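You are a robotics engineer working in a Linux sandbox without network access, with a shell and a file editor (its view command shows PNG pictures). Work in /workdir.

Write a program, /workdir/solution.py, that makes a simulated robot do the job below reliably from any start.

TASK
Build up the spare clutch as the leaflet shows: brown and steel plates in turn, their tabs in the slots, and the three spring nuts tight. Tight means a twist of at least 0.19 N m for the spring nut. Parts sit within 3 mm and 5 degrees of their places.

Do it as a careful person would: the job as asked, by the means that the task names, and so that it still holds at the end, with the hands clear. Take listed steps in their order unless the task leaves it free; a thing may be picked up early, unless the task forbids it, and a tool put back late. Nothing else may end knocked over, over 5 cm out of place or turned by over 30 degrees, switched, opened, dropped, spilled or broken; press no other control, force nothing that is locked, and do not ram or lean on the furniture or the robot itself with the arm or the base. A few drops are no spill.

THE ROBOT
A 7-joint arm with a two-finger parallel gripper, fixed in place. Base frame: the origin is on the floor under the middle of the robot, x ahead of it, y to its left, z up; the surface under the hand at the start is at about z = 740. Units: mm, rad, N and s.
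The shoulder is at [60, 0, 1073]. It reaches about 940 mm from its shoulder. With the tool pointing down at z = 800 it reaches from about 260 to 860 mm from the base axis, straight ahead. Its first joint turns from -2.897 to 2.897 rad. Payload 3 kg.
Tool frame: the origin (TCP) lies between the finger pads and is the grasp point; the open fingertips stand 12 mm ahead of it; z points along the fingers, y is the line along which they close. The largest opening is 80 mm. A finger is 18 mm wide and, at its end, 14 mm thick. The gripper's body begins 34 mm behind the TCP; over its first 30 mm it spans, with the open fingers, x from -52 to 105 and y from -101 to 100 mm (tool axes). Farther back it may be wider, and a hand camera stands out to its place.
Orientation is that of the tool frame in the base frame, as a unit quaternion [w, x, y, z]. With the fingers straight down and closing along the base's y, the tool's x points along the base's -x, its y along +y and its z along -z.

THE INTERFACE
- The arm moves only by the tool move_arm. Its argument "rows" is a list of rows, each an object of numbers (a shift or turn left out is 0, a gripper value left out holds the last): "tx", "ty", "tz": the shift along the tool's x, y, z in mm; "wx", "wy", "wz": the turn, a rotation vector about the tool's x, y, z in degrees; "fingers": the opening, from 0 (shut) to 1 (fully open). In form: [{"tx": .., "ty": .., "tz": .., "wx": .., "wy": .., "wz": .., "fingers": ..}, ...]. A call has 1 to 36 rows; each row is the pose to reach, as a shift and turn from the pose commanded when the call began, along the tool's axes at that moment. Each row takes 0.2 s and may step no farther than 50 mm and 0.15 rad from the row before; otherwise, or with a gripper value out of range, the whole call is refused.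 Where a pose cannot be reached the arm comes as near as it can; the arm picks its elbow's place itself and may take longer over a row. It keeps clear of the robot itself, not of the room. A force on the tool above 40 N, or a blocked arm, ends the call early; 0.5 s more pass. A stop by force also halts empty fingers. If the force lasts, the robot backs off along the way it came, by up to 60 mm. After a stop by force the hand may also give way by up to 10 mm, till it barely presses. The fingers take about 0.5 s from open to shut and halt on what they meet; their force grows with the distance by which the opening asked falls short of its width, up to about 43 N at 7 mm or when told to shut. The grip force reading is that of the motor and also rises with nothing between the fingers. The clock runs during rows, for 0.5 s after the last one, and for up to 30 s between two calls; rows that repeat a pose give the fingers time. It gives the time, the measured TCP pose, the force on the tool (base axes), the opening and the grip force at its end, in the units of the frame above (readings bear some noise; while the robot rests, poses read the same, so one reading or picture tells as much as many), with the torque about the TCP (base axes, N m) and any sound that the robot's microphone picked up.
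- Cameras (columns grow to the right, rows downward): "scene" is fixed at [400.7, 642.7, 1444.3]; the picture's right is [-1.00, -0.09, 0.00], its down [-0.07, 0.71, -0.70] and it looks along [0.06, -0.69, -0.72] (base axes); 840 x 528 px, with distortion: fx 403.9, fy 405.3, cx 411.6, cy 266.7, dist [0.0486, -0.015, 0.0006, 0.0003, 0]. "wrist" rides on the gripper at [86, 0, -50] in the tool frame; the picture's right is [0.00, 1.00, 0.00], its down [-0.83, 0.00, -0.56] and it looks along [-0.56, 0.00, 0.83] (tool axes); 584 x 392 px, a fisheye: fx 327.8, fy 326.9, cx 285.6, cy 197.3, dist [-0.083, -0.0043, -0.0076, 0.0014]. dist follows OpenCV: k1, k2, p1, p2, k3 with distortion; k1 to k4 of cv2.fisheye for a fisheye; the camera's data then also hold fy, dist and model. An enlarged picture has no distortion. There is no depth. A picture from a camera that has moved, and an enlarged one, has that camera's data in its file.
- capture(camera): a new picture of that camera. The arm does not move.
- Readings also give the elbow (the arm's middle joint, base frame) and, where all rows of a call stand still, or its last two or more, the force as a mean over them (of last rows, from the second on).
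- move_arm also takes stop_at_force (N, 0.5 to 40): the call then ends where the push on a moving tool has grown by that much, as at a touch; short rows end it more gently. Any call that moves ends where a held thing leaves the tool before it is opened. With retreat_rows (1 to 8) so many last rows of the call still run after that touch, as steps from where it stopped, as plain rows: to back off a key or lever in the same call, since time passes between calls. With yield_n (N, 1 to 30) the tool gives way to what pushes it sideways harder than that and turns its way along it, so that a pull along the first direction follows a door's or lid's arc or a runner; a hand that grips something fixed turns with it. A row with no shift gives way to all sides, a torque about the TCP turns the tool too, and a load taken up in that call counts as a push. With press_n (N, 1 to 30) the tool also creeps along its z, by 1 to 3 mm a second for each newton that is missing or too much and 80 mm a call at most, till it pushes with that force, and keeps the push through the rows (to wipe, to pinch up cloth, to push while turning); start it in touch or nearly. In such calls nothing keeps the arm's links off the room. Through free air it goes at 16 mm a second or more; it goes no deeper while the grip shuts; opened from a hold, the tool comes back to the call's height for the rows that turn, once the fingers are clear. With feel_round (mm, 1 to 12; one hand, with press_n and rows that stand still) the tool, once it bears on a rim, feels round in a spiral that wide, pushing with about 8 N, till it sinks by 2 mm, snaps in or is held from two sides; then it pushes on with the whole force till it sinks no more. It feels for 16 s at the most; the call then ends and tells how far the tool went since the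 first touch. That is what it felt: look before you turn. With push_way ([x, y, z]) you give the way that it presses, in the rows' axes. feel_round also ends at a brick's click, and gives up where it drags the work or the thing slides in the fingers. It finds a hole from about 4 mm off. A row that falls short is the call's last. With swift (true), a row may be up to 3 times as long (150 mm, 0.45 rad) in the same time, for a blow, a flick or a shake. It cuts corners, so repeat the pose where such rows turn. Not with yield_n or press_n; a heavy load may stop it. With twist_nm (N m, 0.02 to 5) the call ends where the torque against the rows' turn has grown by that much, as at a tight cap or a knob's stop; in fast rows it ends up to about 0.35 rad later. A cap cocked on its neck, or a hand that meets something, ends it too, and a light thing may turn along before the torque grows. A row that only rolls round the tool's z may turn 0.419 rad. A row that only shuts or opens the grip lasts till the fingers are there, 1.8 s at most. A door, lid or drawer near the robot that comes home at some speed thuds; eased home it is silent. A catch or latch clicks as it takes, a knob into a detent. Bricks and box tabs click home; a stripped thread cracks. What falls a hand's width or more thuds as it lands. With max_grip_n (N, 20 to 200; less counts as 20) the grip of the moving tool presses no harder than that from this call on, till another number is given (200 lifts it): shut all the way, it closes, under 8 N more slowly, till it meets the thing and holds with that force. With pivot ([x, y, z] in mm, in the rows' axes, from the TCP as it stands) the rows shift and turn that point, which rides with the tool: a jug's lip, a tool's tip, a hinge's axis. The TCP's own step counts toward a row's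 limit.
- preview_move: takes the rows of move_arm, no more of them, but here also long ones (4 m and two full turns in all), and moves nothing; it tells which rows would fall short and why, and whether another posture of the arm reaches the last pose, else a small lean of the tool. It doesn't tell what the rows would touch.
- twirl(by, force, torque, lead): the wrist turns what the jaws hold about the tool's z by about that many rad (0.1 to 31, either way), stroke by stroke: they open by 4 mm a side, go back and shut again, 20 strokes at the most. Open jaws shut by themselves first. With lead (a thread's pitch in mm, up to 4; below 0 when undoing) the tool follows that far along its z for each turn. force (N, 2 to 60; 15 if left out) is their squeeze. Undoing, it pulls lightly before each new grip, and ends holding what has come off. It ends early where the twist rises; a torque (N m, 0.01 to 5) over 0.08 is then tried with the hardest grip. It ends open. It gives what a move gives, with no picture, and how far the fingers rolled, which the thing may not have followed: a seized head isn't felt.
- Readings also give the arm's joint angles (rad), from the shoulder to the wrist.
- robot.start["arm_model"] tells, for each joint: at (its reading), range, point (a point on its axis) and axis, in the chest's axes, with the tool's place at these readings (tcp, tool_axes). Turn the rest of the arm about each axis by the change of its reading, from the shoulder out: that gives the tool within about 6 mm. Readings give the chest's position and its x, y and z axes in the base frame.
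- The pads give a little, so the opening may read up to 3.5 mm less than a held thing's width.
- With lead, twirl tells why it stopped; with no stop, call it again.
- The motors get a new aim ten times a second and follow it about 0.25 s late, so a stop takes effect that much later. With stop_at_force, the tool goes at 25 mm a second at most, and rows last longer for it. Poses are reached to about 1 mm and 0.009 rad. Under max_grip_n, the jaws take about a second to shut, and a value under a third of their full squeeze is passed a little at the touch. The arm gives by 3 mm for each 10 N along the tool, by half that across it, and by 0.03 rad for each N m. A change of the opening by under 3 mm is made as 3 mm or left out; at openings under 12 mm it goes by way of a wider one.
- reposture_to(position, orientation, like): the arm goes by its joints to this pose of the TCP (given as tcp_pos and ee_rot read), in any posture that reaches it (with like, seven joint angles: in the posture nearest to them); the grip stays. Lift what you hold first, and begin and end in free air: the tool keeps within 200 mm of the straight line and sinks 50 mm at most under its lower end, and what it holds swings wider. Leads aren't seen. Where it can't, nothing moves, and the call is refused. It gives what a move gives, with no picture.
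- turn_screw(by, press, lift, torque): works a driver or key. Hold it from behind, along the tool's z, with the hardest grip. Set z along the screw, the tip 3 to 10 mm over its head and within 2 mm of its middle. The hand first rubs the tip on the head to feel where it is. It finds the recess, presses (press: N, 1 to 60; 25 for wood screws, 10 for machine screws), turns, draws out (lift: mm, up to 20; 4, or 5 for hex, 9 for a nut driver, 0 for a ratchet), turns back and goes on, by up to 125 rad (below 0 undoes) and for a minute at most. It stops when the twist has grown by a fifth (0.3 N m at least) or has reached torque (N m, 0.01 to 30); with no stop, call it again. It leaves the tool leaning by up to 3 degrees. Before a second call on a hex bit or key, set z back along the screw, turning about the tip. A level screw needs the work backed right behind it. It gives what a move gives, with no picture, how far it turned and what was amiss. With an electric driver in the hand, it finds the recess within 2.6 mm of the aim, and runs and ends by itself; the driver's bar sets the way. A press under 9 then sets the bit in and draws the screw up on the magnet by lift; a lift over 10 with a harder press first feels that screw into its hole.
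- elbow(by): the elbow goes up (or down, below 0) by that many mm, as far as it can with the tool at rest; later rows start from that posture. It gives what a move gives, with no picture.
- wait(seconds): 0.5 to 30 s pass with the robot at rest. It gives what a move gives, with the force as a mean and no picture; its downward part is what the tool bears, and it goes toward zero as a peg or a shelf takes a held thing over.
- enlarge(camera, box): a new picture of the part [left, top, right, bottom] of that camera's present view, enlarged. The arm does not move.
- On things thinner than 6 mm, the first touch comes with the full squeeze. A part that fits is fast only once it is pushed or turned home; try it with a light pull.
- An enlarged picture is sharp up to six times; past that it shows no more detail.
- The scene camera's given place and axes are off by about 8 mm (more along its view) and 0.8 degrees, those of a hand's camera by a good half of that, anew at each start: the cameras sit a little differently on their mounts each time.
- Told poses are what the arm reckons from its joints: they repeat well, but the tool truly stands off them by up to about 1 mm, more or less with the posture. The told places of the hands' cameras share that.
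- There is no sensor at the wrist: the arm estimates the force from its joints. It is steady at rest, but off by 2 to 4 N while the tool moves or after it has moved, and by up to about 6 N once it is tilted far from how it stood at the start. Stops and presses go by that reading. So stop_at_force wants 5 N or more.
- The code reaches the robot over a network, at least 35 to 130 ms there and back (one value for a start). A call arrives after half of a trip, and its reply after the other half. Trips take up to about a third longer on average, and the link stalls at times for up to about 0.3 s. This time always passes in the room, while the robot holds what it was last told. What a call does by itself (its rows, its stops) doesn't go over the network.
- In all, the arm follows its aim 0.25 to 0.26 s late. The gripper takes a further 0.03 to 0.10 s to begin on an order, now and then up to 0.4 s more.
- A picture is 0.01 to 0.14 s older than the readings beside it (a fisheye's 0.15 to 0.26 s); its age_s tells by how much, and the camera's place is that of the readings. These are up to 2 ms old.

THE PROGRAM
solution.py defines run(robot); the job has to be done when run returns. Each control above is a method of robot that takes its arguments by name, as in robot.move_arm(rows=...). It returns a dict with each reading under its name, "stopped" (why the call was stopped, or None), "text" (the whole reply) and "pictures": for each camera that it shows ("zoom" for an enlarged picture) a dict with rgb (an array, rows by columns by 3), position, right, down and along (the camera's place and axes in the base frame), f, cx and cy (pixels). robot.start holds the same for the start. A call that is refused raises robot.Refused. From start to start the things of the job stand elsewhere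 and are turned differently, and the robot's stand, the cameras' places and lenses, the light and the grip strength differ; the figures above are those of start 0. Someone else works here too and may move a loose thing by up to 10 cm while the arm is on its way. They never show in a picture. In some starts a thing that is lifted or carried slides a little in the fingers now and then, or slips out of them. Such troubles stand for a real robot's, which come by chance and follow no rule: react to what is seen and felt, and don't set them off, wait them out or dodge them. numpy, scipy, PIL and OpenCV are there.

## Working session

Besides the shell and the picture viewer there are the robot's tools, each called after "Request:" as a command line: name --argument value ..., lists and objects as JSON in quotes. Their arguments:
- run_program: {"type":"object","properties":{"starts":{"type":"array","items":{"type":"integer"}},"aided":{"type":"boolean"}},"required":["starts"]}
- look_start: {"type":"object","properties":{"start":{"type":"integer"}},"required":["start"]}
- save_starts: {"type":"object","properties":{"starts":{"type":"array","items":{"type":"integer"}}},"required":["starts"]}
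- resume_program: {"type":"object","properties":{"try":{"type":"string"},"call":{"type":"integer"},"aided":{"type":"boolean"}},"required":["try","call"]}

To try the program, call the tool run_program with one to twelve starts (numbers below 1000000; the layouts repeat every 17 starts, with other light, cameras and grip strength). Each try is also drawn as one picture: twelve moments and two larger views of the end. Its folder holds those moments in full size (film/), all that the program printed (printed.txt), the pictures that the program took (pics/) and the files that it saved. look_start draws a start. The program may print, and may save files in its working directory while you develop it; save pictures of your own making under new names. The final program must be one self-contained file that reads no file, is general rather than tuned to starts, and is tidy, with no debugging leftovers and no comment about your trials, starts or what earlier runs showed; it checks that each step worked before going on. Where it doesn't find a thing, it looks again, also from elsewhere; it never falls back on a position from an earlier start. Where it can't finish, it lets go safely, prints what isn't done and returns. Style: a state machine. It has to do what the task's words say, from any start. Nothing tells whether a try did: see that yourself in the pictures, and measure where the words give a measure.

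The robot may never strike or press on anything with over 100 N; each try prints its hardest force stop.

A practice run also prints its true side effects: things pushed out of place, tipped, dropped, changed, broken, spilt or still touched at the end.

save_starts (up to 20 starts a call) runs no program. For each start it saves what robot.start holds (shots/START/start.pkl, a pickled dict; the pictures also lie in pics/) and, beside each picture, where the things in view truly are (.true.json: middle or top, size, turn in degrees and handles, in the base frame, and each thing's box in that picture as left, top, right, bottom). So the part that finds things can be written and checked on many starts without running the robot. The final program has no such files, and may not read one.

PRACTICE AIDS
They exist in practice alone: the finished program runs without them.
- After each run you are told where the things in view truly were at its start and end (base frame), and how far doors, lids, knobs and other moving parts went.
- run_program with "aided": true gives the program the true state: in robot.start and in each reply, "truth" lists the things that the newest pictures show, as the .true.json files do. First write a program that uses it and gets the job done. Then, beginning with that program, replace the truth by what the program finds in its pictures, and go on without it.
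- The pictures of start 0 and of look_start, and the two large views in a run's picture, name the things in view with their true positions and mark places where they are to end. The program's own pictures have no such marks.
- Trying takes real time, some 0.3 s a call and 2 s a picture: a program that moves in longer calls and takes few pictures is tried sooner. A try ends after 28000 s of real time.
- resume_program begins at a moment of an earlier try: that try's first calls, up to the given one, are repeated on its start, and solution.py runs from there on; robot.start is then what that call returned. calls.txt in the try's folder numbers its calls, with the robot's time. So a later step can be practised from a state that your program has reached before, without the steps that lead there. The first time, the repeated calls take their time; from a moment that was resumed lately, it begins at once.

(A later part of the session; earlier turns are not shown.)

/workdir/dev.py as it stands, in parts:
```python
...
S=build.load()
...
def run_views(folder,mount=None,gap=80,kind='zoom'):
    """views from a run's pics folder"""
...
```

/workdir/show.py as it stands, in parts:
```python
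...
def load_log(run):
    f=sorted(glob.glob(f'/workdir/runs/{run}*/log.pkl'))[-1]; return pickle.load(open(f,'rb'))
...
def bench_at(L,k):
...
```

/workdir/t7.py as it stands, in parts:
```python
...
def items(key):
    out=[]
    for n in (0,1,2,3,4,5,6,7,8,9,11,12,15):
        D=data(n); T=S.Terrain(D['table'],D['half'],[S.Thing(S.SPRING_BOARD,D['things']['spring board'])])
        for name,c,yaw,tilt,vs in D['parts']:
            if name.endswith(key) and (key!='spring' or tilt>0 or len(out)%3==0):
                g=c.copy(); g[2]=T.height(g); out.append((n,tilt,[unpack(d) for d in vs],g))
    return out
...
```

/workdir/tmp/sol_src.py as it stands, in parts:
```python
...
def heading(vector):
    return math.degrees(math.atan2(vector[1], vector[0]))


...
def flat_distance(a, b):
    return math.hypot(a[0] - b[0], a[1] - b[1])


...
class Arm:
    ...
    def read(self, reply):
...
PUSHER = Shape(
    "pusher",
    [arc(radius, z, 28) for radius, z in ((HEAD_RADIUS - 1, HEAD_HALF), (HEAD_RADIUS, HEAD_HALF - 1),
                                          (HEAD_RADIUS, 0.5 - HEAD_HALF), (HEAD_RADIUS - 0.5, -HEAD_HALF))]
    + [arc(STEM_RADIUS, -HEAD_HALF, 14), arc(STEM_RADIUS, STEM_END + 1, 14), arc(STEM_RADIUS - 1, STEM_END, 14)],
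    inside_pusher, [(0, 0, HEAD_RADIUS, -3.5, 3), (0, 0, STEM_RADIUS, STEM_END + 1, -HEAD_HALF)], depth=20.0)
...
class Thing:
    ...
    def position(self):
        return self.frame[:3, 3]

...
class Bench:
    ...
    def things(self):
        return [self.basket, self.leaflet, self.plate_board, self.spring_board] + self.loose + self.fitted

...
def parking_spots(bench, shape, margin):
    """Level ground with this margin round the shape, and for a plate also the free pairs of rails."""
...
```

```bash
cd /workdir && cat src/60_bench* && cat src/95_dev* && cat tmp/see2.py && ls tmp/*.py exp
```

```text
# ----------------------------------------------------------------------------------------------
# The bench: what is known of it, and moving and looking about on it
# ----------------------------------------------------------------------------------------------

CRUISE = 55.0           # the least height over the table of anything that moves from place to place
LOW_CRUISE = 33.0       # the same with a small part in the hand, which would bounce and roll if it fell far


class Bench:
    def __init__(self, robot):
        self.robot = robot
        self.arm = Arm(robot)
        self.eye = Eye(robot, self.arm)
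        self.reaches, self.bearing = self.arm.kinematics.reaches, self.arm.kinematics.bearing
        self.table = self.basket = self.leaflet = self.plate_board = self.spring_board = None
        self.loose = []         # the parts that lie about, and the nut driver
        self.fitted = []        # the parts in the basket, in the leaflet's order
        self.held = None        # the part in the hand, with its pose in the tool's frame
        self.held_width = 0.0

    def things(self):
        return [self.basket, self.leaflet, self.plate_board, self.spring_board] + self.loose + self.fitted

    def terrain(self, *without):
        return terrain_of(self.table, *(thing for thing in self.things() if thing not in without))

    def put_basket(self, frame):
        """Notes the basket's new pose; what is fitted goes with it."""
        move = frame @ inverse(self.basket.frame)
        self.basket, self.fitted = Thing(BASKET, frame), [Thing(thing.shape, move @ thing.frame) for thing in self.fitted]

    def carried_points(self, gap=None):
        points = hand_points(self.arm.gap, gap)
        return points if self.held is None else np.vstack([points, self.held.skin(5)])

    def travel(self, goal, gap=None):
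        """Rises clear, goes across low over whatever stands in the way, and comes down at the goal.
        Where the leaflet or a wall is in the way, it keeps to the table's front."""
        terrain, points, table = self.terrain(), self.carried_points(gap), self.table
        cruise = LOW_CRUISE if self.held is not None and is_small(self.held.shape) else CRUISE
        start, detour = self.arm.pose, []
        for frame in (start, goal):
            x, y, z = apply(inverse(table.frame), frame[:3, 3])
            inner = (min(x, -110.0), np.clip(y, 260 - table.half[1], table.half[1] - 260), z)
            detour.append(pose(apply(table.frame, inner), frame[:3, :3]))
        for route in ([goal], detour + [goal]):
            frames = [start]
            for stop in route:
                frames += self.arm.path(frames[-1], stop, 30.0)
            clouds = (apply(frame, points) for frame in frames)
            lifts = [max(terrain.lift(cloud, 16) + 10, table.height + cruise - cloud[:, 2].min()) for cloud in clouds]
            lifts[:2] = [lift if lift < 1000 else CRUISE for lift in lifts[:2]]      # a wall does not hold it back
            if max(lifts) < 220:
                break
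        else:
            raise Setback("there is no free way")
        heights = np.array([frame[2, 3] for frame in frames])
        apart = np.abs(np.subtract.outer(range(len(frames)), range(len(frames))))
        clear = (heights + lifts - 25.0 * np.maximum(apart - 1, 0)).max(axis=1)
        frames = [raised(frame, max(0.0, lift)) for frame, lift in zip(frames, clear - heights)]
        self.arm.run(self.arm.path(start, frames[0], 25.0) + frames[1:] + self.arm.path(frames[-1], goal, 25.0), gap)

    def unwind(self, most):
        """Brings the elbow back over the arm's line if the upper arm has turned by more than this many
        degrees. That is done high over the table, and well away from the shoulder."""
        arm, points, terrain = self.arm, self.carried_points(), self.terrain()
        if abs(math.degrees(arm.reply["joint angles"][2])) < most:
            return
        lift = self.table.height + 140 - apply(arm.pose, points)[:, 2].min()
        arm.send(arm.path(arm.pose, raised(arm.pose, max(0.0, lift)), 15.0))
        shoulder, (yaw, _) = arm.kinematics.shoulder * (1, 1, 0), arm.kinematics.split(arm.pose)
        for aside, reach in itertools.product((0, -10, 10, -20, 20, -30, 30), (630, 690)):
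            place = shoulder + polar(reach, self.bearing(arm.position) + aside, arm.position[2])
            goal = pose(place, hand_rotation(yaw + aside))
            if terrain.lift(apply(goal, points), 16) < -50 and self.reaches(goal) and arm.reposture(goal):
                return

    def viewpoint(self, point, distance, slant, yaw=None, avoid=(), target=None):
        """A tool pose from which the camera sees the point from about that far, looking `slant` degrees
        off the vertical, near this yaw and well apart from the camera places to avoid."""
        terrain = self.terrain(target)
        hand = self.carried_points()
        spots = point + np.array([polar(5.0, angle) for angle in (0, 90, 180, 270)])
        yaw = self.bearing(point) if yaw is None else yaw
        options = []
        for swing, extra, stretch in itertools.product(range(-150, 181, 30), (0, 12, 24), (1.0, 1.25, 1.5)):
            rise = np.clip(34.0 - slant - extra, -6.0, 12.0)
            frame = self.eye.aimed_at(point, distance * stretch, yaw + swing, 34.0 - slant - extra - rise, rise)
            eye = apply(frame, self.eye.mount[:3, 3])
            sameness = sum(max(0.0, 36.0 - angle_between(eye - point, other - point)) for other in avoid)
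            options.append((abs(swing) / 60 + extra / 8 + 8 * (stretch - 1) + sameness / 4, frame, eye))
        best = (np.inf, None)
        for cost, frame, eye in sorted(options, key=lambda option: option[0]):
            if cost < best[0] and terrain.room(apply(frame, hand), 12.0) >= 8:
                cost += 12 * (1 - terrain.in_sight(eye, spots))
                if cost < best[0] and self.reaches(frame):
                    best = (cost, frame)
        if best[1] is None:
            raise Setback("there is no place to look from")
        return best[1]

    def look(self, point, radius, distance=150.0, slant=25.0, **options):
        """Goes where the camera sees the point well, and takes an enlarged picture."""
        self.travel(self.viewpoint(point, distance, slant, **options))
        return self.eye.zoom(point, radius)




import pickle, time, os
np.set_printoptions(precision=2, suppress=True, linewidth=200)
VERBOSE = False
RESUME = None
INJECT = None
LOG = dict(views=[], states=[], fits=[], calls=[])
_view_of = Eye.view_of
def view_of(self, picture):
    v = _view_of(self, picture); v.number = len(LOG['views'])
    LOG['views'].append(dict(lens=v.lens, camera=v.camera, tool=v.tool, gap=v.gap, cast=v.cast, call=Dev.calls, truth=Dev.truth,
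                             jpg=cv2.imencode('.jpg', np.asarray(picture['rgb'])[..., ::-1], [cv2.IMWRITE_JPEG_QUALITY, 97, cv2.IMWRITE_JPEG_SAMPLING_FACTOR, cv2.IMWRITE_JPEG_SAMPLING_FACTOR_444])[1]))
    return v
Eye.view_of = view_of
class Dev:
    calls = 0; truth = None; now = 0
    def __init__(s, robot):
        s._r = robot; s.start = robot.start; s.Refused = robot.Refused
        if RESUME: s.start = dict(RESUME['start'], pictures={'wrist': dict(rgb=np.zeros((2, 2, 3)), position=(0, 0, 0), right=(1, 0, 0), down=(0, 1, 0), along=(0, 0, 1))})
    def __getattr__(s, n):
        f = getattr(s._r, n)
        def g(**kw):
            try: r = f(**kw)
            except s._r.Refused as e: print('   !! refused', n, str(e)[:400]); raise
            Dev.calls += 1; Dev.now = r.get('time', Dev.now)
            if r.get('pictures'): Dev.truth = r.get('truth')
            LOG['calls'].append((n, kw, {k: v for k, v in r.items() if k not in ('pictures',)}))
            for l in r['text'].split('\n'):
                if any(w in l for w in ('sound', 'heard', 'thud', 'click', 'crack', 'left the tool', 'fell short')): print('   !!', Dev.calls, n, l[:200])
            return r
        return g
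    def save(s):
        LOG['start'] = {k: v for k, v in s.start.items() if k != 'pictures'}
        pickle.dump(LOG, open('log.pkl', 'wb'))
TRUE_NAME = {'pusher': 'pusher', 'spring': 'red', 'nut': 'spring nut', 'pressure plate': 'pressure', 'brown plate': 'brown', 'steel plate': 'steel', 'basket': 'basket', 'nut driver': 'driver', 'socket': 'none'}
def debug(tag, views, items, quality, cover=None):
    shape, frame = items[0]; text = ''
    truth = LOG['views'][views[-1].number]['truth']
    if truth:
        mid = apply(frame, sum(shape.bounds) / 2 if shape is not BASKET else (0, 0, 1))
        c = [t for t in truth if TRUE_NAME[shape.name] in t['name'] and 'board' not in t['name']]
        if c:
            t = min(c, key=lambda t: np.linalg.norm(mid - t['centre'])); text = 'err %s tilt %s yaw %s' % ((mid - t['centre']).round(1), t['tilt'], t['yaw'])
    LOG['fits'].append((tag, [v.number for v in views], shape.name, frame, quality, [visible_edges(shape, frame, v, cover)[0].astype(np.float32) for v in views]))
    print('    #%d %s %s v%d q %.2f %s tilt %.1f yaw %.1f %s' % (len(LOG['fits']) - 1, tag, shape.name, views[-1].number, quality, frame[:3, 3].round(1), tilt_of(frame), heading(frame[:, 0]), text))
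def trace(job, state):
    b = job.bench; pack = lambda t: None if t is None else (t.shape.name, t.frame)
    LOG['states'].append(dict(state=state.__name__, call=Dev.calls, views=len(LOG['views']), mount=b.eye.mount, cast=b.eye.cast, lens=b.eye.lens, size=b.eye.size, table=b.table and (b.table.frame, b.table.half),
        fixed=[pack(t) for t in (b.basket, b.leaflet, b.plate_board, b.spring_board)], loose=[pack(t) for t in b.loose], fitted=[pack(t) for t in b.fitted], held=pack(b.held), held_width=b.held_width, part=pack(job.part), tight=job.tight, snug=job.snug, home=job.home, reply={k: v for k, v in b.arm.reply.items() if k != 'pictures'}))
    if state.__name__ != 'choose': print('[%d] %s step %d call %d t %.0f cpu %.0f' % (len(LOG['states']) - 1, state.__name__, len(b.fitted), Dev.calls, Dev.now, time.process_time()))
def inject(job, state):
    if INJECT: INJECT(job, state)
def resume(job, state):
    if RESUME is None: return state
    st, b = RESUME['state'], job.bench
    shapes = {x.name: x for x in list(LOOKS) + [BASKET, LEAFLET, PLATE_BOARD, SPRING_BOARD]}; un = lambda t: t and Thing(shapes[t[0]], t[1] @ pose(rotation=turn(y=-87.6)) if t[0] == 'nut driver' and abs(t[1][2, 2]) > 0.99 and 'snug' not in st else t[1])
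    b.eye.mount, b.eye.cast, b.eye.lens, b.eye.size = st['mount'], st['cast'], st['lens'], st['size']
    b.table = Table(*st['table']); b.basket, b.leaflet, b.plate_board, b.spring_board = map(un, st['fixed'])
    b.loose, b.fitted, b.held, b.held_width = list(map(un, st['loose'])), list(map(un, st['fitted'])), un(st['held']), st['held_width']
    b.basket = Thing(BASKET, pose(b.basket.position, turn(z=heading(b.basket.frame[:, 0]))))
    job.part = st['part'] and next((t for t in b.loose if np.allclose(t.frame, st['part'][1])), un(st['part'])); job.snug, job.tight, job.home = (st['snug'], st['tight'], st['home']) if 'snug' in st else (st['tight'], 0, None)
    Dev.calls = st['call']; b.arm.wait()
    return getattr(job, RESUME.get('to') or st['state'])
import glob,json,cv2,numpy as np,sys
run=sys.argv[1]; ims=[]
for f in sorted(glob.glob(f'runs/{run}/pics/*_zoom.json')):
    n=int(f.split('/')[-1][:3])
    if int(sys.argv[2])<=n<=int(sys.argv[3]):
        j=json.load(open(f)); im=cv2.imread(f[:-4]+'png'); p=np.array(j['position']); h,w=im.shape[:2]
        r=np.array(j['along'])+np.array(j['right'])*(w/2-j['cx'])/j['f']+np.array(j['down'])*(h/2-j['cy'])/j['f']; q=p+r*(750-p[2])/r[2]
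        im=cv2.resize(np.uint8(255*(im/255.)**0.7),(200,200),interpolation=cv2.INTER_AREA); cv2.putText(im,'%d (%d,%d)'%(n,q[0],q[1]),(3,14),0,0.45,(0,255,255),1); ims.append(im)
ims+=[np.zeros((200,200,3),np.uint8)]*(-len(ims)%8)
cv2.imwrite('tmp/m.png',np.vstack([np.hstack(ims[i:i+8]) for i in range(0,len(ims),8)]))
tmp/chk.py
tmp/chk2.py
tmp/e1.py
tmp/final_a.py
tmp/nuts.py
tmp/see.py
tmp/see2.py
tmp/sol_src.py
tmp/t20.py
tmp/t21.py
tmp/t22.py
tmp/x_drv.py
tmp/x_drv2.py
tmp/x_drv3.py
tmp/x_drv4.py
tmp/x_rep.py
tmp/x_sd.py
tmp/x_show.py
tmp/x_strip.py
tmp/x_torque.py

exp:
c1.py
c2.py
common.py
e1.py
e2.py
e3.py
m0.py
truths.py
```

```bash
cd /workdir && for f in runs/*/log.pkl; do d=$(dirname $f); n=${d##*start}; echo -n "$(basename $d):$((n%17)) "; done; echo; cat > tmp/r1.py <<'EOF'
from show import *
import math,time
L=load_log('048_start147')
b,part=bench_at(L,5)
print(b.table.frame[:3,3], b.table.half, b.arm.kinematics.shoulder)
for t in b.things(): print(t.shape.name, t.position.round())
b.loose.remove(part)
for m in (60,45,35,25,10):
    sp=np.array(S.parking_spots(b,S.PUSHER,m)); 
    r=np.array([S.flat_distance(s,b.arm.kinematics.shoulder) for s in sp]); ok=(r>280)&(r<740)
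    print(m,len(sp),ok.sum(), [tuple(s[:2].round()) for s in sp[ok][::max(1,ok.sum()//14)]])
print(S.PUSHER.radius,S.HEAD_HALF,S.STEM_END,S.HEAD_RADIUS)
EOF
python3 -c "exec(open('tmp/r1.py').read())"; cat src/20_arm*
```

```text
007_start0:0 007_start4:4 008_start0:0 010_start0:0 011_start0:0 012_start0:0 013_start0:0 014_start0:0 015_start0:0 015_start1:1 015_start2:2 015_start3:3 015_start4:4 015_start5:5 015_start6:6 015_start7:7 015_start8:8 019_start12:12 020_start17:0 020_start18:1 020_start19:2 020_start20:3 020_start21:4 020_start22:5 020_start23:6 020_start29:12 021_start18:1 021_start22:5 021_start24:7 021_start25:8 021_start26:9 021_start27:10 021_start28:11 021_start30:13 021_start31:14 021_start32:15 021_start33:16 022_start27:10 023_start27:10 024_start24:7 025_start27:10 026_start27:10 027_start27:10 028_start27:10 029_start27:10 030_start27:10 031_start27:10 032_start27:10 033_start27:10 034_start24:7 035_start34:0 035_start35:1 035_start36:2 035_start37:3 035_start38:4 035_start42:8 035_start43:9 035_start47:13 035_start49:15 035_start50:16 036_start34:0 036_start35:1 036_start36:2 036_start42:8 036_start43:9 036_start47:13 036_start49:15 036_start50:16 037_start49:15 038_start35:1 039_start35:1 040_start35:1 041_start35:1 042_start35:1 043_start35:1 044_start104:2 044_start105:3 044_start106:4 044_start107:5 044_start108:6 044_start109:7 044_start112:10 044_start113:11 044_start114:12 044_start116:14 045_start106:4 048_start147:11 
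[702.41 -50.2  740.18] [336.07 589.9 ] [  59.8    0.  1073. ]
basket [583. -45. 784.]
leaflet [808.   0. 740.]
plate board [582. 249. 749.]
spring board [ 615. -318.  748.]
nut driver [ 497. -352.  761.]
pressure plate [ 756. -349.  755.]
brown plate [636. 337. 757.]
brown plate [528. 161. 757.]
brown plate [ 689. -393.  757.]
steel plate [494. 303. 757.]
steel plate [670. 195. 756.]
pusher [ 598. -453.  760.]
spring [ 668. -248.  757.]
spring [ 443. -322.  747.]
spring [ 538. -348.  758.]
nut [ 773. -460.  742.]
nut [ 559. -293.  749.]
nut [ 546. -416.  749.]
60 333 17 [(np.float64(428.0), np.float64(-551.0)), (np.float64(425.0), np.float64(454.0)), (np.float64(425.0), np.float64(469.0)), (np.float64(425.0), np.float64(484.0)), (np.float64(443.0), np.float64(-551.0)), (np.float64(440.0), np.float64(469.0)), (np.float64(440.0), np.float64(484.0)), (np.float64(455.0), np.float64(469.0)), (np.float64(455.0), np.float64(484.0)), (np.float64(470.0), np.float64(469.0)), (np.float64(470.0), np.float64(484.0)), (np.float64(485.0), np.float64(469.0)), (np.float64(485.0), np.float64(484.0)), (np.float64(500.0), np.float64(484.0)), (np.float64(515.0), np.float64(484.0)), (np.float64(530.0), np.float64(484.0)), (np.float64(545.0), np.float64(485.0))]
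45 468 53 [(np.float64(428.0), np.float64(-566.0)), (np.float64(426.0), np.float64(-71.0)), (np.float64(426.0), np.float64(-26.0)), (np.float64(425.0), np.float64(439.0)), (np.float64(425.0), np.float64(484.0)), (np.float64(442.0), np.float64(-536.0)), (np.float64(440.0), np.float64(484.0)), (np.float64(455.0), np.float64(454.0)), (np.float64(473.0), np.float64(-566.0)), (np.float64(470.0), np.float64(469.0)), (np.float64(488.0), np.float64(-551.0)), (np.float64(485.0), np.float64(484.0)), (np.float64(500.0), np.float64(469.0)), (np.float64(518.0), np.float64(-551.0)), (np.float64(533.0), np.float64(-566.0)), (np.float64(530.0), np.float64(484.0)), (np.float64(545.0), np.float64(485.0)), (np.float64(590.0), np.float64(485.0))]
35 468 53 [(np.float64(428.0), np.float64(-566.0)), (np.float64(426.0), np.float64(-71.0)), (np.float64(426.0), np.float64(-26.0)), (np.float64(425.0), np.float64(439.0)), (np.float64(425.0), np.float64(484.0)), (np.float64(442.0), np.float64(-536.0)), (np.float64(440.0), np.float64(484.0)), (np.float64(455.0), np.float64(454.0)), (np.float64(473.0), np.float64(-566.0)), (np.float64(470.0), np.float64(469.0)), (np.float64(488.0), np.float64(-551.0)), (np.float64(485.0), np.float64(484.0)), (np.float64(500.0), np.float64(469.0)), (np.float64(518.0), np.float64(-551.0)), (np.float64(533.0), np.float64(-566.0)), (np.float64(530.0), np.float64(484.0)), (np.float64(545.0), np.float64(485.0)), (np.float64(590.0), np.float64(485.0))]
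25 644 119 [(np.float64(428.0), np.float64(-581.0)), (np.float64(426.0), np.float64(-101.0)), (np.float64(426.0), np.float64(19.0)), (np.float64(443.0), np.float64(-566.0)), (np.float64(441.0), np.float64(-11.0)), (np.float64(458.0), np.float64(-566.0)), (np.float64(473.0), np.float64(-566.0)), (np.float64(488.0), np.float64(-566.0)), (np.float64(503.0), np.float64(-566.0)), (np.float64(518.0), np.float64(-551.0)), (np.float64(530.0), np.float64(454.0)), (np.float64(562.0), np.float64(-535.0)), (np.float64(605.0), np.float64(485.0)), (np.float64(726.0), np.float64(-10.0)), (np.float64(741.0), np.float64(-25.0))]
10 806 200 [(np.float64(428.0), np.float64(-581.0)), (np.float64(426.0), np.float64(-41.0)), (np.float64(425.0), np.float64(484.0)), (np.float64(441.0), np.float64(-26.0)), (np.float64(457.0), np.float64(-521.0)), (np.float64(473.0), np.float64(-566.0)), (np.float64(487.0), np.float64(-191.0)), (np.float64(500.0), np.float64(469.0)), (np.float64(532.0), np.float64(-521.0)), (np.float64(560.0), np.float64(455.0)), (np.float64(605.0), np.float64(470.0)), (np.float64(711.0), np.float64(-10.0)), (np.float64(726.0), np.float64(35.0)), (np.float64(741.0), np.float64(35.0)), (np.float64(756.0), np.float64(35.0))]
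10.590561835898981 4.6 -10.4 8.0
# ----------------------------------------------------------------------------------------------
# The arm
# ----------------------------------------------------------------------------------------------

FULL_GAP = 80.0
FINGERTIP = 12.0
MAX_ROWS = 36
YAW_MIDDLE = 45.0       # the middle of the last joint's range, as a yaw from the arm's own heading


class Kinematics:
    """Tells whether the arm reaches a pose with some room left in every joint."""

    MARGIN = np.array([0.15, 0.1, 0.3, 0.1, 0.3, 0.25, 0.1])
    STRETCHED_ELBOW = 0.62

    def __init__(self, start):
        model = start["arm_model"]
        chest = pose(start["chest position"])
        self.zero = np.array(model["at"])
        self.points = apply(chest, model["point"])
        self.axes = unit(model["axis"])
        self.tool = chest @ pose(model["tcp"], Rotation.from_matrix(np.array(model["tool_axes"]).T).as_matrix())
        self.shoulder = self.points[1]
        self.low, self.high = np.array(model["range"]).T + [self.MARGIN, -self.MARGIN]
        self.low[3] = self.STRETCHED_ELBOW

    def forward(self, joints):
        frame = np.eye(4)
        axes, points = np.zeros((7, 3)), np.zeros((7, 3))
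        for i in range(7):
            axes[i], points[i] = frame[:3, :3] @ self.axes[i], apply(frame, self.points[i])
            rotation = cv2.Rodrigues(self.axes[i] * (joints[i] - self.zero[i]))[0]
            frame = frame @ pose(self.points[i] - rotation @ self.points[i], rotation)
        return frame @ self.tool, axes, points

    def bearing(self, position):
        return heading(position - self.shoulder)

    def split(self, frame):
        """A tool pose's yaw, counted the way the last joint can turn, and its lean from that yaw."""
        lean = turn_onto(-UP, frame[:3, 2])
        middle = self.bearing(frame[:3, 3]) + YAW_MIDDLE
        return middle + wrap(heading(-(lean.T @ frame[:3, 0])) - middle), turn_vector(lean)

    def solve(self, frame):
        """The joint angles of an elbow-up posture at this pose, or None."""
        bearing = self.bearing(frame[:3, 3])
        yaw, lean = self.split(frame)
        joints = np.array([math.radians(bearing), 0.3, 0.0, 2.1, 0.0, 0.75, math.radians(bearing - yaw)])
        stiffness = np.array([1.0, 1.0, 0.3, 1.0, 1.0, 1.0, 1.0])
        for share in [0.0, 0.25, 0.5, 0.75] + [1.0] * 16:
            now, axes, points = self.forward(joints)
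            rotation = turn(*(share * lean)) @ hand_rotation(yaw)
            error = np.r_[(frame[:3, 3] - now[:3, 3]) / 300, cv2.Rodrigues(rotation @ now[:3, :3].T)[0].ravel()]
            if share == 1.0 and np.abs(error).max() < 1e-3:
                return joints
            jacobian = np.vstack([np.cross(axes, now[:3, 3] - points).T / 300, axes.T]) * stiffness
            step = stiffness * (jacobian.T @ np.linalg.solve(jacobian @ jacobian.T + 1e-4 * np.eye(6), error))
            joints = np.clip(joints + step * min(1.0, 0.5 / np.abs(step).max()), self.low, self.high)
        return None

    def reaches(self, *frames):
        return all(self.solve(frame) is not None for frame in frames)


class Arm:
    """Moves the tool to poses in the base frame and keeps the latest readings."""

    def __init__(self, robot):
        self.robot = robot
        self.kinematics = Kinematics(robot.start)
        self.read(robot.start)

    def read(self, reply):
        w, x, y, z = reply["ee_rot"]
        self.reply = reply
        self.pose = pose(reply["tcp_pos"], Rotation.from_quat([x, y, z, w]).as_matrix())
        self.position = self.pose[:3, 3]
        self.gap = reply["finger_gap"]
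        self.force = np.array(reply.get("mean force", reply["force"]))  # DEV
        return reply

    def send(self, frames, gap=None, **options):
        """Runs through the poses. Tells whether it came to the last one without a stop."""
        origin = self.pose
        for first in range(0, len(frames), MAX_ROWS):
            chunk = frames[first:first + MAX_ROWS]
            rows = []
            for frame in chunk:
                relative = inverse(origin) @ frame
                values = np.round(np.r_[relative[:3, 3], turn_vector(relative)], 3).tolist()
                rows.append(dict(zip(("tx", "ty", "tz", "wx", "wy", "wz"), values)))
                if gap is not None:
                    rows[-1]["fingers"] = float(np.clip(gap / FULL_GAP, 0.0, 1.0))
            reply = self.read(self.robot.move_arm(rows=rows, **options))
            if reply["stopped"] or "out of reach" in reply["text"]:
                return False
            origin = chunk[-1]
        return True

    def path(self, start, goal, stride=40.0, swing=7.5):
        """Poses along a straight line that sets out and arrives gently."""
        (yaw_0, lean_0), (yaw_1, lean_1) = self.kinematics.split(start), self.kinematics.split(goal)
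        shift = goal[:3, 3] - start[:3, 3]
        rows = max(np.linalg.norm(shift) / stride, (abs(yaw_1 - yaw_0) + np.linalg.norm(lean_1 - lean_0)) / swing)
        count = math.ceil(rows + 1.0)
        speeds = np.minimum(1.0, np.minimum(np.arange(count) + 0.5, count - np.arange(count) - 0.5))
        return [pose(start[:3, 3] + s * shift,
                     turn(*(lean_0 + s * (lean_1 - lean_0))) @ hand_rotation(yaw_0 + s * (yaw_1 - yaw_0)))
                for s in np.cumsum(speeds) / speeds.sum()]

    def run(self, frames, gap=None):
        """Runs through the poses and comes to rest; a stop on the way is a setback."""
        if not self.send(frames + frames[-1:] * 3, gap):
            raise Setback("the arm stopped on its way: %s" % (self.reply["stopped"] or "out of reach"))

    def go(self, goal, gap=None, stride=40.0):
        self.run(self.path(self.pose, goal, stride), gap)

    def feel(self, goal, force=6.0, stride=2.0):
        """Creeps towards the goal. Tells whether it met something on the way."""
        return not self.send(self.path(self.pose, goal, stride, 2.0) + [goal], stop_at_force=force)

    def fingers(self, gap, **options):
        self.read(self.robot.move_arm(rows=[{"fingers": float(np.clip(gap / FULL_GAP, 0.0, 1.0))}] * 3, **options))

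    def roll(self, angle, step, **options):
        """Turns the tool about its own axis, clockwise seen from behind. Tells whether it got there."""
        angles = np.linspace(0.0, angle, math.ceil(abs(angle) / step) + 1)[1:].tolist() + [angle]
        return not self.read(self.robot.move_arm(rows=[{"wz": value} for value in angles], **options))["stopped"]

    def reposture(self, goal):
        """Goes by the joints to the elbow-up posture at this pose. Tells whether there was a way."""
        x, y, z, w = Rotation.from_matrix(goal[:3, :3]).as_quat().tolist()
        try:
            self.read(self.robot.reposture_to(position=goal[:3, 3].tolist(), orientation=[w, x, y, z],
                                              like=self.kinematics.solve(goal).tolist()))
        except self.robot.Refused:
            return False
        return True

    def wait(self, seconds=0.5):
        self.read(self.robot.wait(seconds=seconds))
```

```bash
cd /workdir && python3 tmp/see2.py 047_start147 60 200 && ls runs/047_start147/film
```

```text
00_0s.png
01_31s.png
02_59s.png
03_93s.png
04_154s.png
05_213s.png
06_256s.png
07_320s.png
08_389s.png
09_494s.png
10_580s.png
11_684s.png
```

View /workdir/tmp/m.png

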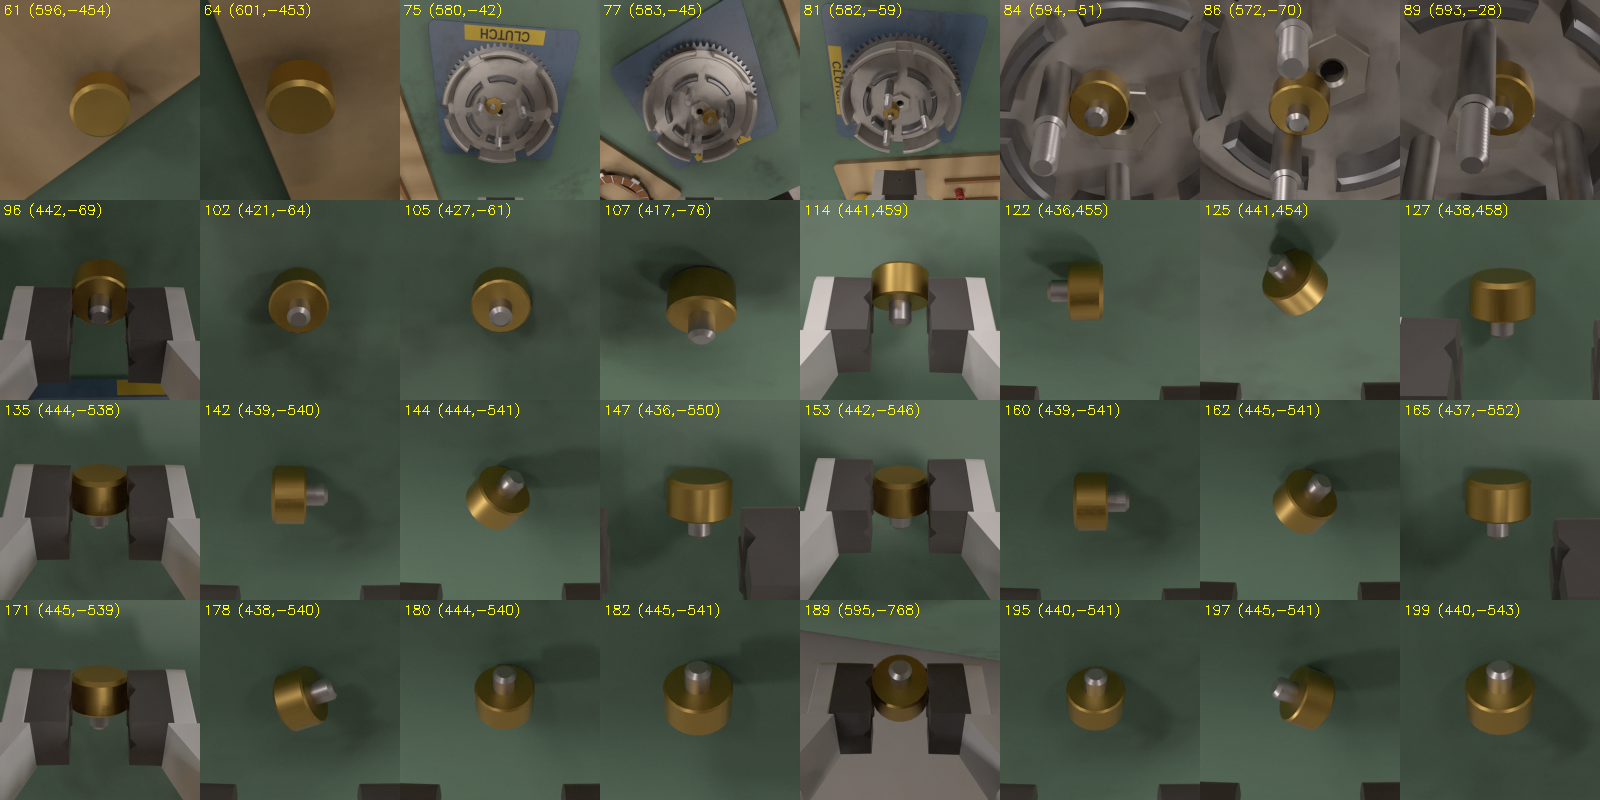

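```bash
cd /workdir && cat > tmp/r2.py <<'EOF'
from show import *
import math,time
V=run_views('runs/047_start147')
for n,v in V.items():
    if n>=84:
        T=v.tool; pitch=math.degrees(math.atan2(T[2,0],-T[2,2])); roll=math.degrees(math.asin(T[2,1]))
        print(n,T[:3,3].round(1),'pitch %.0f roll %.0f yaw %.0f'%(pitch,roll,S.heading(-T[:3,0])))
EOF
python3 -c "exec(open('tmp/r2.py').read())" | head -70; ls runs/047_start147/pics | sed -n 60,170p | tr '\n' ' '; grep -n "PUSHER" src/30_shapes.py src/52_parts.py
```

```text
081_zoom.png 084_zoom.json 084_zoom.png 086_zoom.json 086_zoom.png 089_zoom.json 089_zoom.png 096_zoom.json 096_zoom.png 102_zoom.json 102_zoom.png 105_zoom.json 105_zoom.png 107_zoom.json 107_zoom.png 114_zoom.json 114_zoom.png 122_zoom.json 122_zoom.png 125_zoom.json 125_zoom.png 127_zoom.json 127_zoom.png 135_zoom.json 135_zoom.png 142_zoom.json 142_zoom.png 144_zoom.json 144_zoom.png 147_zoom.json 147_zoom.png 153_zoom.json 153_zoom.png 160_zoom.json 160_zoom.png 162_zoom.json 162_zoom.png 165_zoom.json 165_zoom.png 171_zoom.json 171_zoom.png 178_zoom.json 178_zoom.png 180_zoom.json 180_zoom.png 182_zoom.json 182_zoom.png 189_zoom.json 189_zoom.png 195_zoom.json 195_zoom.png 197_zoom.json 197_zoom.png 199_zoom.json 199_zoom.png 206_zoom.json 206_zoom.png 212_zoom.json 212_zoom.png 214_zoom.json 214_zoom.png 217_zoom.json 217_zoom.png 223_zoom.json 223_zoom.png 229_zoom.json 229_zoom.png 232_zoom.json 232_zoom.png 234_zoom.json 234_zoom.png 240_zoom.json 240_zoom.png 247_zoom.json 247_zoom.png 249_zoom.json 249_zoom.png 251_zoom.json 251_zoom.png 257_zoom.json 257_zoom.png 264_zoom.json 264_zoom.png 266_zoom.json 266_zoom.png 268_zoom.json 268_zoom.png 274_zoom.json 274_zoom.png 281_zoom.json 281_zoom.png 283_zoom.json 283_zoom.png 285_zoom.json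 285_zoom.png 291_zoom.json 291_zoom.png 298_zoom.json 298_zoom.png 300_zoom.json 300_zoom.png 302_zoom.json 302_zoom.png 308_zoom.json 308_zoom.png src/30_shapes.py:273:PUSHER = Shape(
src/52_parts.py:20:    PUSHER: Looks((0.23, -0.9), (0.13, 0.25), (0, 7), (0, 46, 90, 135, 180), (0,)),
src/52_parts.py:45:    if shape is PUSHER:
src/52_parts.py:46:        looks, middle = LOOKS[PUSHER], frame[:3, 3]
src/52_parts.py:66:    if shape is PUSHER:Traceback (most recent call last):
  File "<string>", line 1, in <module>
    exec(open('tmp/r2.py').read())
    ~~~~^^^^^^^^^^^^^^^^^^^^^^^^^^
  File "<string>", line 4, in <module>
AttributeError: 'tuple' object has no attribute 'items'
```

```bash
cd /workdir && grep -l "pick_to_park" runs/*/printed.txt | while read f; do if grep -q "grip pusher" $f; then echo "== $f"; awk '/^\[/{st=$0} /pusher/ && (/inspect/||/grip/||/held/){print substr($0,1,140)} /\] (pick_to|park|nudge)/ && /step 0/{print}' $f | head -40; fi; done 2>/dev/null | awk '/^==/{h=$0;n=0;buf="";p=0;next} {buf=buf"\n"$0} /pick_to_park/{p=1} /pick_to_fit/{if(p){print h buf; buf="";p=0}}' | head -150
```

```text
== runs/020_start17/printed.txt
    #0 inspect pusher v24 q 0.77 [ 590.1 -349.9  753.6] tilt 179.5 yaw 180.0 err [-0.7 -1.1  0.3] tilt 180 yaw -95.0
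[5] pick_to_park step 0 call 48 t 112 cpu 30
   grip pusher gap 14.0 of 16.0 slant 150 tilt 30 short -0.1
[6] park step 0 call 54 t 129 cpu 30
    #2 held pusher v26 q 0.88 [ 757.1 -271.3  777.2] tilt 102.7 yaw 155.9 err [-0.7 -0.9 -2.5] tilt 102 yaw -171.0
    #3 inspect pusher v28 q 0.77 [ 751.8 -271.7  747.6] tilt 90.2 yaw 160.4 err [-0.  -1.3 -0.7] tilt 90 yaw -19.0
[8] pick_to_park step 0 call 64 t 153 cpu 32
   grip pusher gap 14.6 of 16.0 slant 90 tilt 0 short -0.5
[9] park step 0 call 70 t 167 cpu 32
    #5 held pusher v30 q 0.85 [ 756.5 -270.3  778.6] tilt 59.4 yaw 166.4 err [-0.2  0.6 -1. ] tilt 59 yaw 33.0
    #6 inspect pusher v32 q 0.71 [ 757.  -275.4  748.7] tilt 45.8 yaw 168.1 err [-0.6 -1.  -0.4] tilt 46 yaw 43.0
[11] pick_to_park step 0 call 80 t 190 cpu 37
   grip pusher gap 14.6 of 16.0 slant 50 tilt 4 short 0.2
[12] park step 0 call 86 t 206 cpu 37
    #8 held pusher v34 q 0.72 [ 768.3 -291.7  777.6] tilt 51.4 yaw 76.9 err [ 0.4 -2.1 -1.3] tilt 51 yaw -49.0
    #9 inspect pusher v36 q 0.68 [ 756.2 -312.7  748.2] tilt 47.1 yaw 73.3 err [-0.4 -2.  -0.9] tilt 47 yaw -45.0
[14] pick_to_fit step 0 call 96 t 228 cpu 40
== runs/020_start20/printed.txt
    #0 inspect pusher v24 q 0.81 [441.6 319.7 744.5] tilt 179.8 yaw -180.0 err [ 0.8 -0.6  0.2] tilt 180 yaw 31.0
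[5] pick_to_park step 0 call 49 t 124 cpu 29
   grip pusher gap 14.6 of 16.0 slant 150 tilt 30 short 0.4
[6] park step 0 call 55 t 143 cpu 30
    #2 held pusher v26 q 0.72 [391.4 351.9 779.1] tilt 101.3 yaw -134.3 err [ 0.7 -0.2 -0.1] tilt 103 yaw 54.0
    #3 inspect pusher v28 q 0.71 [357.4 376.4 748.3] tilt 90.2 yaw 21.7 err [ 0.2 -0.2  0.2] tilt 90 yaw 22.0
[8] pick_to_park step 0 call 65 t 167 cpu 32
   grip pusher gap 14.9 of 16.0 slant 70 tilt 20 short -0.2
[9] park step 0 call 71 t 184 cpu 32
    #5 held pusher v30 q 0.91 [362.2 394.1 778.2] tilt 49.2 yaw -44.2 err [ 0.2 -0.2  0.3] tilt 49 yaw -82.0
    #6 inspect pusher v32 q 0.79 [362.2 395.1 749.2] tilt 47.6 yaw -44.5 err [-0.8 -0.3  0.2] tilt 47 yaw -83.0
[11] pick_to_fit step 0 call 81 t 205 cpu 37
== runs/020_start22/printed.txt
    #0 inspect pusher v24 q 0.70 [673.9 439.4 748.3] tilt 90.3 yaw -53.7 err [-0.3  0.7  0.6] tilt 90 yaw 126.0
[5] pick_to_park step 0 call 49 t 120 cpu 30
   grip pusher gap 14.7 of 16.0 slant 90 tilt 5 short -0.2
[6] park step 0 call 55 t 135 cpu 30
    #2 held pusher v26 q 0.87 [263.8 364.8 777.7] tilt 58.5 yaw 57.7 err [0.  0.7 0.5] tilt 59 yaw -173.0
    #3 inspect pusher v28 q 0.80 [268.4 364.  748.5] tilt 47.3 yaw 4.1 err [-0.4 -0.1 -0.2] tilt 47 yaw -176.0
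[8] pick_to_fit step 0 call 65 t 158 cpu 33
== runs/021_start18/printed.txt
    #0 inspect pusher v24 q 0.52 [798.8 299.  748.1] tilt 88.9 yaw -69.3 err [0.2 0.1 0.3] tilt 90 yaw -71.0
[5] pick_to_park step 0 call 49 t 127 cpu 37
   grip pusher gap 14.8 of 16.0 slant 120 tilt 31 short -0.1
[6] park step 0 call 56 t 155 cpu 37
    #2 held pusher v26 q 0.85 [341.3 408.5 776.9] tilt 73.6 yaw -122.0 err [ 0.1 -0.1 -0.6] tilt 74 yaw -166.0
    #3 inspect pusher v28 q 0.67 [341.7 408.7 747.8] tilt 90.2 yaw -34.5 err [ 0.2 -0.  -0.5] tilt 90 yaw 146.0
[8] pick_to_park step 0 call 66 t 180 cpu 41
   grip pusher gap 14.8 of 16.0 slant 70 tilt 20 short 0.1
[9] park step 0 call 72 t 198 cpu 42
    #5 held pusher v30 q 0.87 [342.4 409.6 777.7] tilt 42.6 yaw -11.3 err [ 0.3 -0.  -2.5] tilt 50 yaw 116.0
    #6 inspect pusher v32 q 0.81 [341.2 409.9 748.7] tilt 46.8 yaw -12.7 err [0.3 0.3 0.7] tilt 47 yaw 116.0
[11] pick_to_fit step 0 call 82 t 218 cpu 47
== runs/021_start22/printed.txt
    #0 inspect pusher v24 q 0.69 [674.  439.1 748.1] tilt 90.1 yaw -53.8 err [-0.2  0.5  0.4] tilt 90 yaw 126.0
[5] pick_to_park step 0 call 49 t 122 cpu 32
    #2 inspect pusher v31 q 0.67 [756.  402.3 747.8] tilt 90.0 yaw -36.0 err [0.3 0.1 0.1] tilt 90 yaw -36.0
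[11] pick_to_park step 0 call 65 t 161 cpu 39
   grip pusher gap 14.7 of 16.0 slant 100 tilt 10 short -0.2
[12] park step 0 call 71 t 178 cpu 39
    #4 held pusher v33 q 0.31 [694.1  54.7 779.5] tilt 79.5 yaw -79.5 err [0.4 0.5 1.3] tilt 66 yaw -101.0
    #5 inspect pusher v35 q 0.43 [690.7  52.6 747.5] tilt 53.4 yaw -75.2 err [ 0.4  1.  -0.9] tilt 47 yaw -108.0
[14] pick_to_park step 0 call 81 t 198 cpu 47
   grip pusher gap 15.0 of 16.0 slant 60 tilt 7 short 0.5
[15] park step 0 call 87 t 217 cpu 47
    #7 held pusher v37 q 0.81 [608.5  -9.1 779.4] tilt 44.7 yaw -61.1 err [ 1.4  0.  -0.3] tilt 44 yaw -99.0
    #8 inspect pusher v39 q 0.72 [606.5  -9.3 748.4] tilt 45.9 yaw 0.1 err [ 0.4  0.7 -0.3] tilt 46 yaw -98.0
[17] pick_to_park step 0 call 97 t 238 cpu 56
   grip pusher gap 14.9 of 16.0 slant 50 tilt 6 short -0.0
[18] park step 0 call 103 t 262 cpu 56
    #10 inspect pusher v46 q 0.75 [304.7 326.5 748.7] tilt 45.7 yaw 1.4 err [-0.3  0.4 -0. ] tilt 46 yaw -59.0
[24] pick_to_fit step 0 call 118 t 289 cpu 60
== runs/021_start25/printed.txt
    #0 inspect pusher v24 q 0.58 [683.3 499.8 745.4] tilt 178.8 yaw -164.4 err [ 0.6 -0.4  1.1] tilt 180 yaw -39.0
[5] pick_to_park step 0 call 50 t 141 cpu 35
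   grip pusher gap 14.6 of 16.0 slant 160 tilt 21 short 0.6
[6] park step 0 call 56 t 161 cpu 35
    #2 held pusher v26 q 0.79 [397.3 382.2 779.1] tilt 113.3 yaw 70.9 err [ 1.   0.4 -0.8] tilt 113 yaw -134.0
    #3 inspect pusher v28 q 0.73 [397.2 378.6 748.1] tilt 90.3 yaw 51.5 err [0.1 0.7 0.1] tilt 90 yaw -129.0
[8] pick_to_park step 0 call 66 t 186 cpu 40
   grip pusher gap 14.7 of 16.0 slant 80 tilt 10 short 0.1
[9] park step 0 call 72 t 206 cpu 40
    #5 held pusher v30 q 0.88 [364.8 414.9 780. ] tilt 49.5 yaw -15.3 err [0.4 0.9 0.2] tilt 49 yaw -165.0
    #6 inspect pusher v32 q 0.79 [365.3 414.7 749. ] tilt 47.3 yaw -16.8 err [0.8 0.7 0.2] tilt 47 yaw -165.0
[11] pick_to_fit step 0 call 82 t 228 cpu 45
== runs/021_start32/printed.txt
    #0 inspect pusher v24 q 0.69 [813.3 291.9 758.9] tilt 0.6 yaw -0.0 err [-0.9 -0.4  0.2] tilt 0 yaw -136.0
[5] pick_to_park step 0 call 49 t 128 cpu 53
   grip pusher gap 14.8 of 16.0 slant 20 tilt 20 short 0.7
[6] park step 0 call 55 t 165 cpu 53
    #2 held pusher v26 q 0.84 [443.  339.3 777.8] tilt 39.9 yaw -48.4 err [-0.5  1.2 -1.2] tilt 40 yaw 168.0
    #3 inspect pusher v28 q 0.73 [439.6 341.8 748. ] tilt 47.4 yaw -7.1 err [-0.4 -0.1 -0.6] tilt 47 yaw 162.0
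[8] pick_to_fit step 0 call 65 t 185 cpu 57
== runs/036_start34/printed.txt
    #0 inspect pusher v24 q 0.75 [ 591.2 -348.2  753.7] tilt 179.5 yaw 180.0 err [0.4 0.6 0.4] tilt 180 yaw -95.0
[6] pick_to_park step 0 call 48 t 124 cpu 52
   grip pusher gap 14.3 of 16.0 slant 150 tilt 30 short 0.3
[7] park step 0 call 54 t 142 cpu 52
    #2 held pusher v26 q 0.82 [ 354.3 -503.2  777.7] tilt 103.4 yaw -63.1 err [ 0.5  0.3 -2. ] tilt 103 yaw -28.0
    #3 inspect pusher v28 q 0.74 [ 358.2 -505.8  748.1] tilt 90.3 yaw -58.1 err [ 0.4  0.7 -0.1] tilt 90 yaw 122.0
[10] pick_to_park step 0 call 65 t 170 cpu 59
   grip pusher gap 14.6 of 16.0 slant 120 tilt 31 short 0.0
[11] park step 0 call 72 t 195 cpu 59
    #5 held pusher v30 q 0.88 [ 339.8 -489.   777.7] tilt 89.4 yaw -60.4 err [ 0.   0.5 -1.5] tilt 90 yaw 121.0
    #6 inspect pusher v32 q 0.74 [ 335.9 -489.1  747.7] tilt 90.0 yaw -60.7 err [ 0.3  0.1 -0.6] tilt 90 yaw 119.0
[14] pick_to_park step 0 call 82 t 219 cpu 63
   grip pusher gap 14.6 of 16.0 slant 90 tilt 10 short -0.1
[15] park step 0 call 88 t 234 cpu 63
    #8 held pusher v34 q 0.84 [ 339.1 -488.5  779.1] tilt 50.0 yaw -12.4 err [-0.2  0.4 -0.9] tilt 50 yaw -171.0
    #9 inspect pusher v36 q 0.60 [ 340.3 -488.4  748.4] tilt 47.6 yaw -7.3 err [-0.   0.3 -0.7] tilt 47 yaw -168.0
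[18] pick_to_fit step 0 call 98 t 258 cpu 66
== runs/036_start35/printed.txt
    #0 inspect pusher v24 q 0.74 [799.4 298.2 747.7] tilt 90.0 yaw -70.8 err [ 0.9 -0.8 -0. ] tilt 90 yaw -71.0
[6] pick_to_park step 0 call 49 t 138 cpu 60
   grip pusher gap 14.6 of 16.0 slant 120 tilt 30 short 0.1
[7] park step 0 call 56 t 163 cpu 60
    #2 held pusher v26 q 0.88 [339.5 409.8 776. ] tilt 73.0 yaw -121.7 err [ 0.3  0.2 -0.5] tilt 73 yaw -167.0
    #3 inspect pusher v28 q 0.68 [337.2 406.1 748.3] tilt 90.5 yaw 24.3 err [ 0.9 -0.5  0.2] tilt 90 yaw -156.0
[10] pick_to_park step 0 call 66 t 186 cpu 64
   grip pusher gap 14.7 of 16.0 slant 70 tilt 21 short 0.6
[11] park step 0 call 72 t 205 cpu 64
    #5 held pusher v30 q 0.90 [340.  411.3 778.1] tilt 43.5 yaw -57.1 err [ 0.7 -0.1 -0.9] tilt 49 yaw 138.0
    #6 inspect pusher v32 q 0.84 [339.9 410.9 748.6] tilt 47.3 yaw -5.1 err [ 0.8 -0.6 -0.5] tilt 47 yaw 138.0
[14] pick_to_fit step 0 call 82 t 225 cpu 69
== runs/036_start42/printed.txt
    #0 inspect pusher v24 q 0.76 [682.6 499.7 744.4] tilt 179.9 yaw -180.0 err [-0.2 -0.5  0.1] tilt 180 yaw -39.0
[6] pick_to_park step 0 call 50 t 149 cpu 55
   grip pusher gap 14.6 of 16.0 slant 160 tilt 20 short 0.4
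[7] park step 0 call 56 t 168 cpu 55
    #2 held pusher v26 q 0.84 [396.1 382.6 779. ] tilt 113.4 yaw 61.8 err [-0.2 -0.3 -0.9] tilt 113 yaw -135.0
    #3 inspect pusher v28 q 0.68 [396.3 379.5 748.5] tilt 90.6 yaw 51.0 err [-0.8 -0.4  0.5] tilt 90 yaw -129.0
[10] pick_to_park step 0 call 66 t 192 cpu 58
   grip pusher gap 14.6 of 16.0 slant 70 tilt 21 short -0.1
[11] park step 0 call 72 t 212 cpu 59
    #5 held pusher v30 q 0.89 [395.9 383.3 778.8] tilt 49.8 yaw -79.1 err [-0.6  0.9  0. ] tilt 50 yaw 137.0
    #6 inspect pusher v32 q 0.74 [395.5 381.9 749.1] tilt 46.0 yaw -81.2 err [-1.1  0.7  0.2] tilt 46 yaw 137.0
[14] pick_to_fit step 0 call 82 t 232 cpu 63
== runs/044_start104/printed.txt
    #0 inspect pusher v24 q 0.65 [860.1 260.  758.7] tilt 0.6 yaw -0.0 
[6] pick_to_fit step 0 call 49 t 153 cpu 81
    #2 inspect pusher v31 q 0.84 [782.7 204.2 753.2] tilt 179.7 yaw 180.0 
[13] pick_to_park step 0 call 67 t 231 cpu 88
   grip pusher gap 13.9 of 16.0 slant 150 tilt 30 short 0.7
[14] park step 0 call 73 t 250 cpu 88
    #4 held pusher v33 q 0.85 [510.3 267.7 776.8] tilt 103.7 yaw 64.3 
    #5 inspect pusher v35 q 0.72 [511.6 265.1 747.9] tilt 89.9 yaw 60.5 
[17] pick_to_park step 0 call 83 t 274 cpu 92
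   grip pusher gap 14.6 of 16.0 slant 70 tilt 20 short 0.2
[18] park step 0 call 89 t 290 cpu 92
    #7 held pusher v37 q 0.96 [510.  288.5 778.1] tilt 50.5 yaw 62.4 
    #8 inspect pusher v39 q 0.82 [510.6 289.3 748.4] tilt 47.4 yaw 59.2 
```

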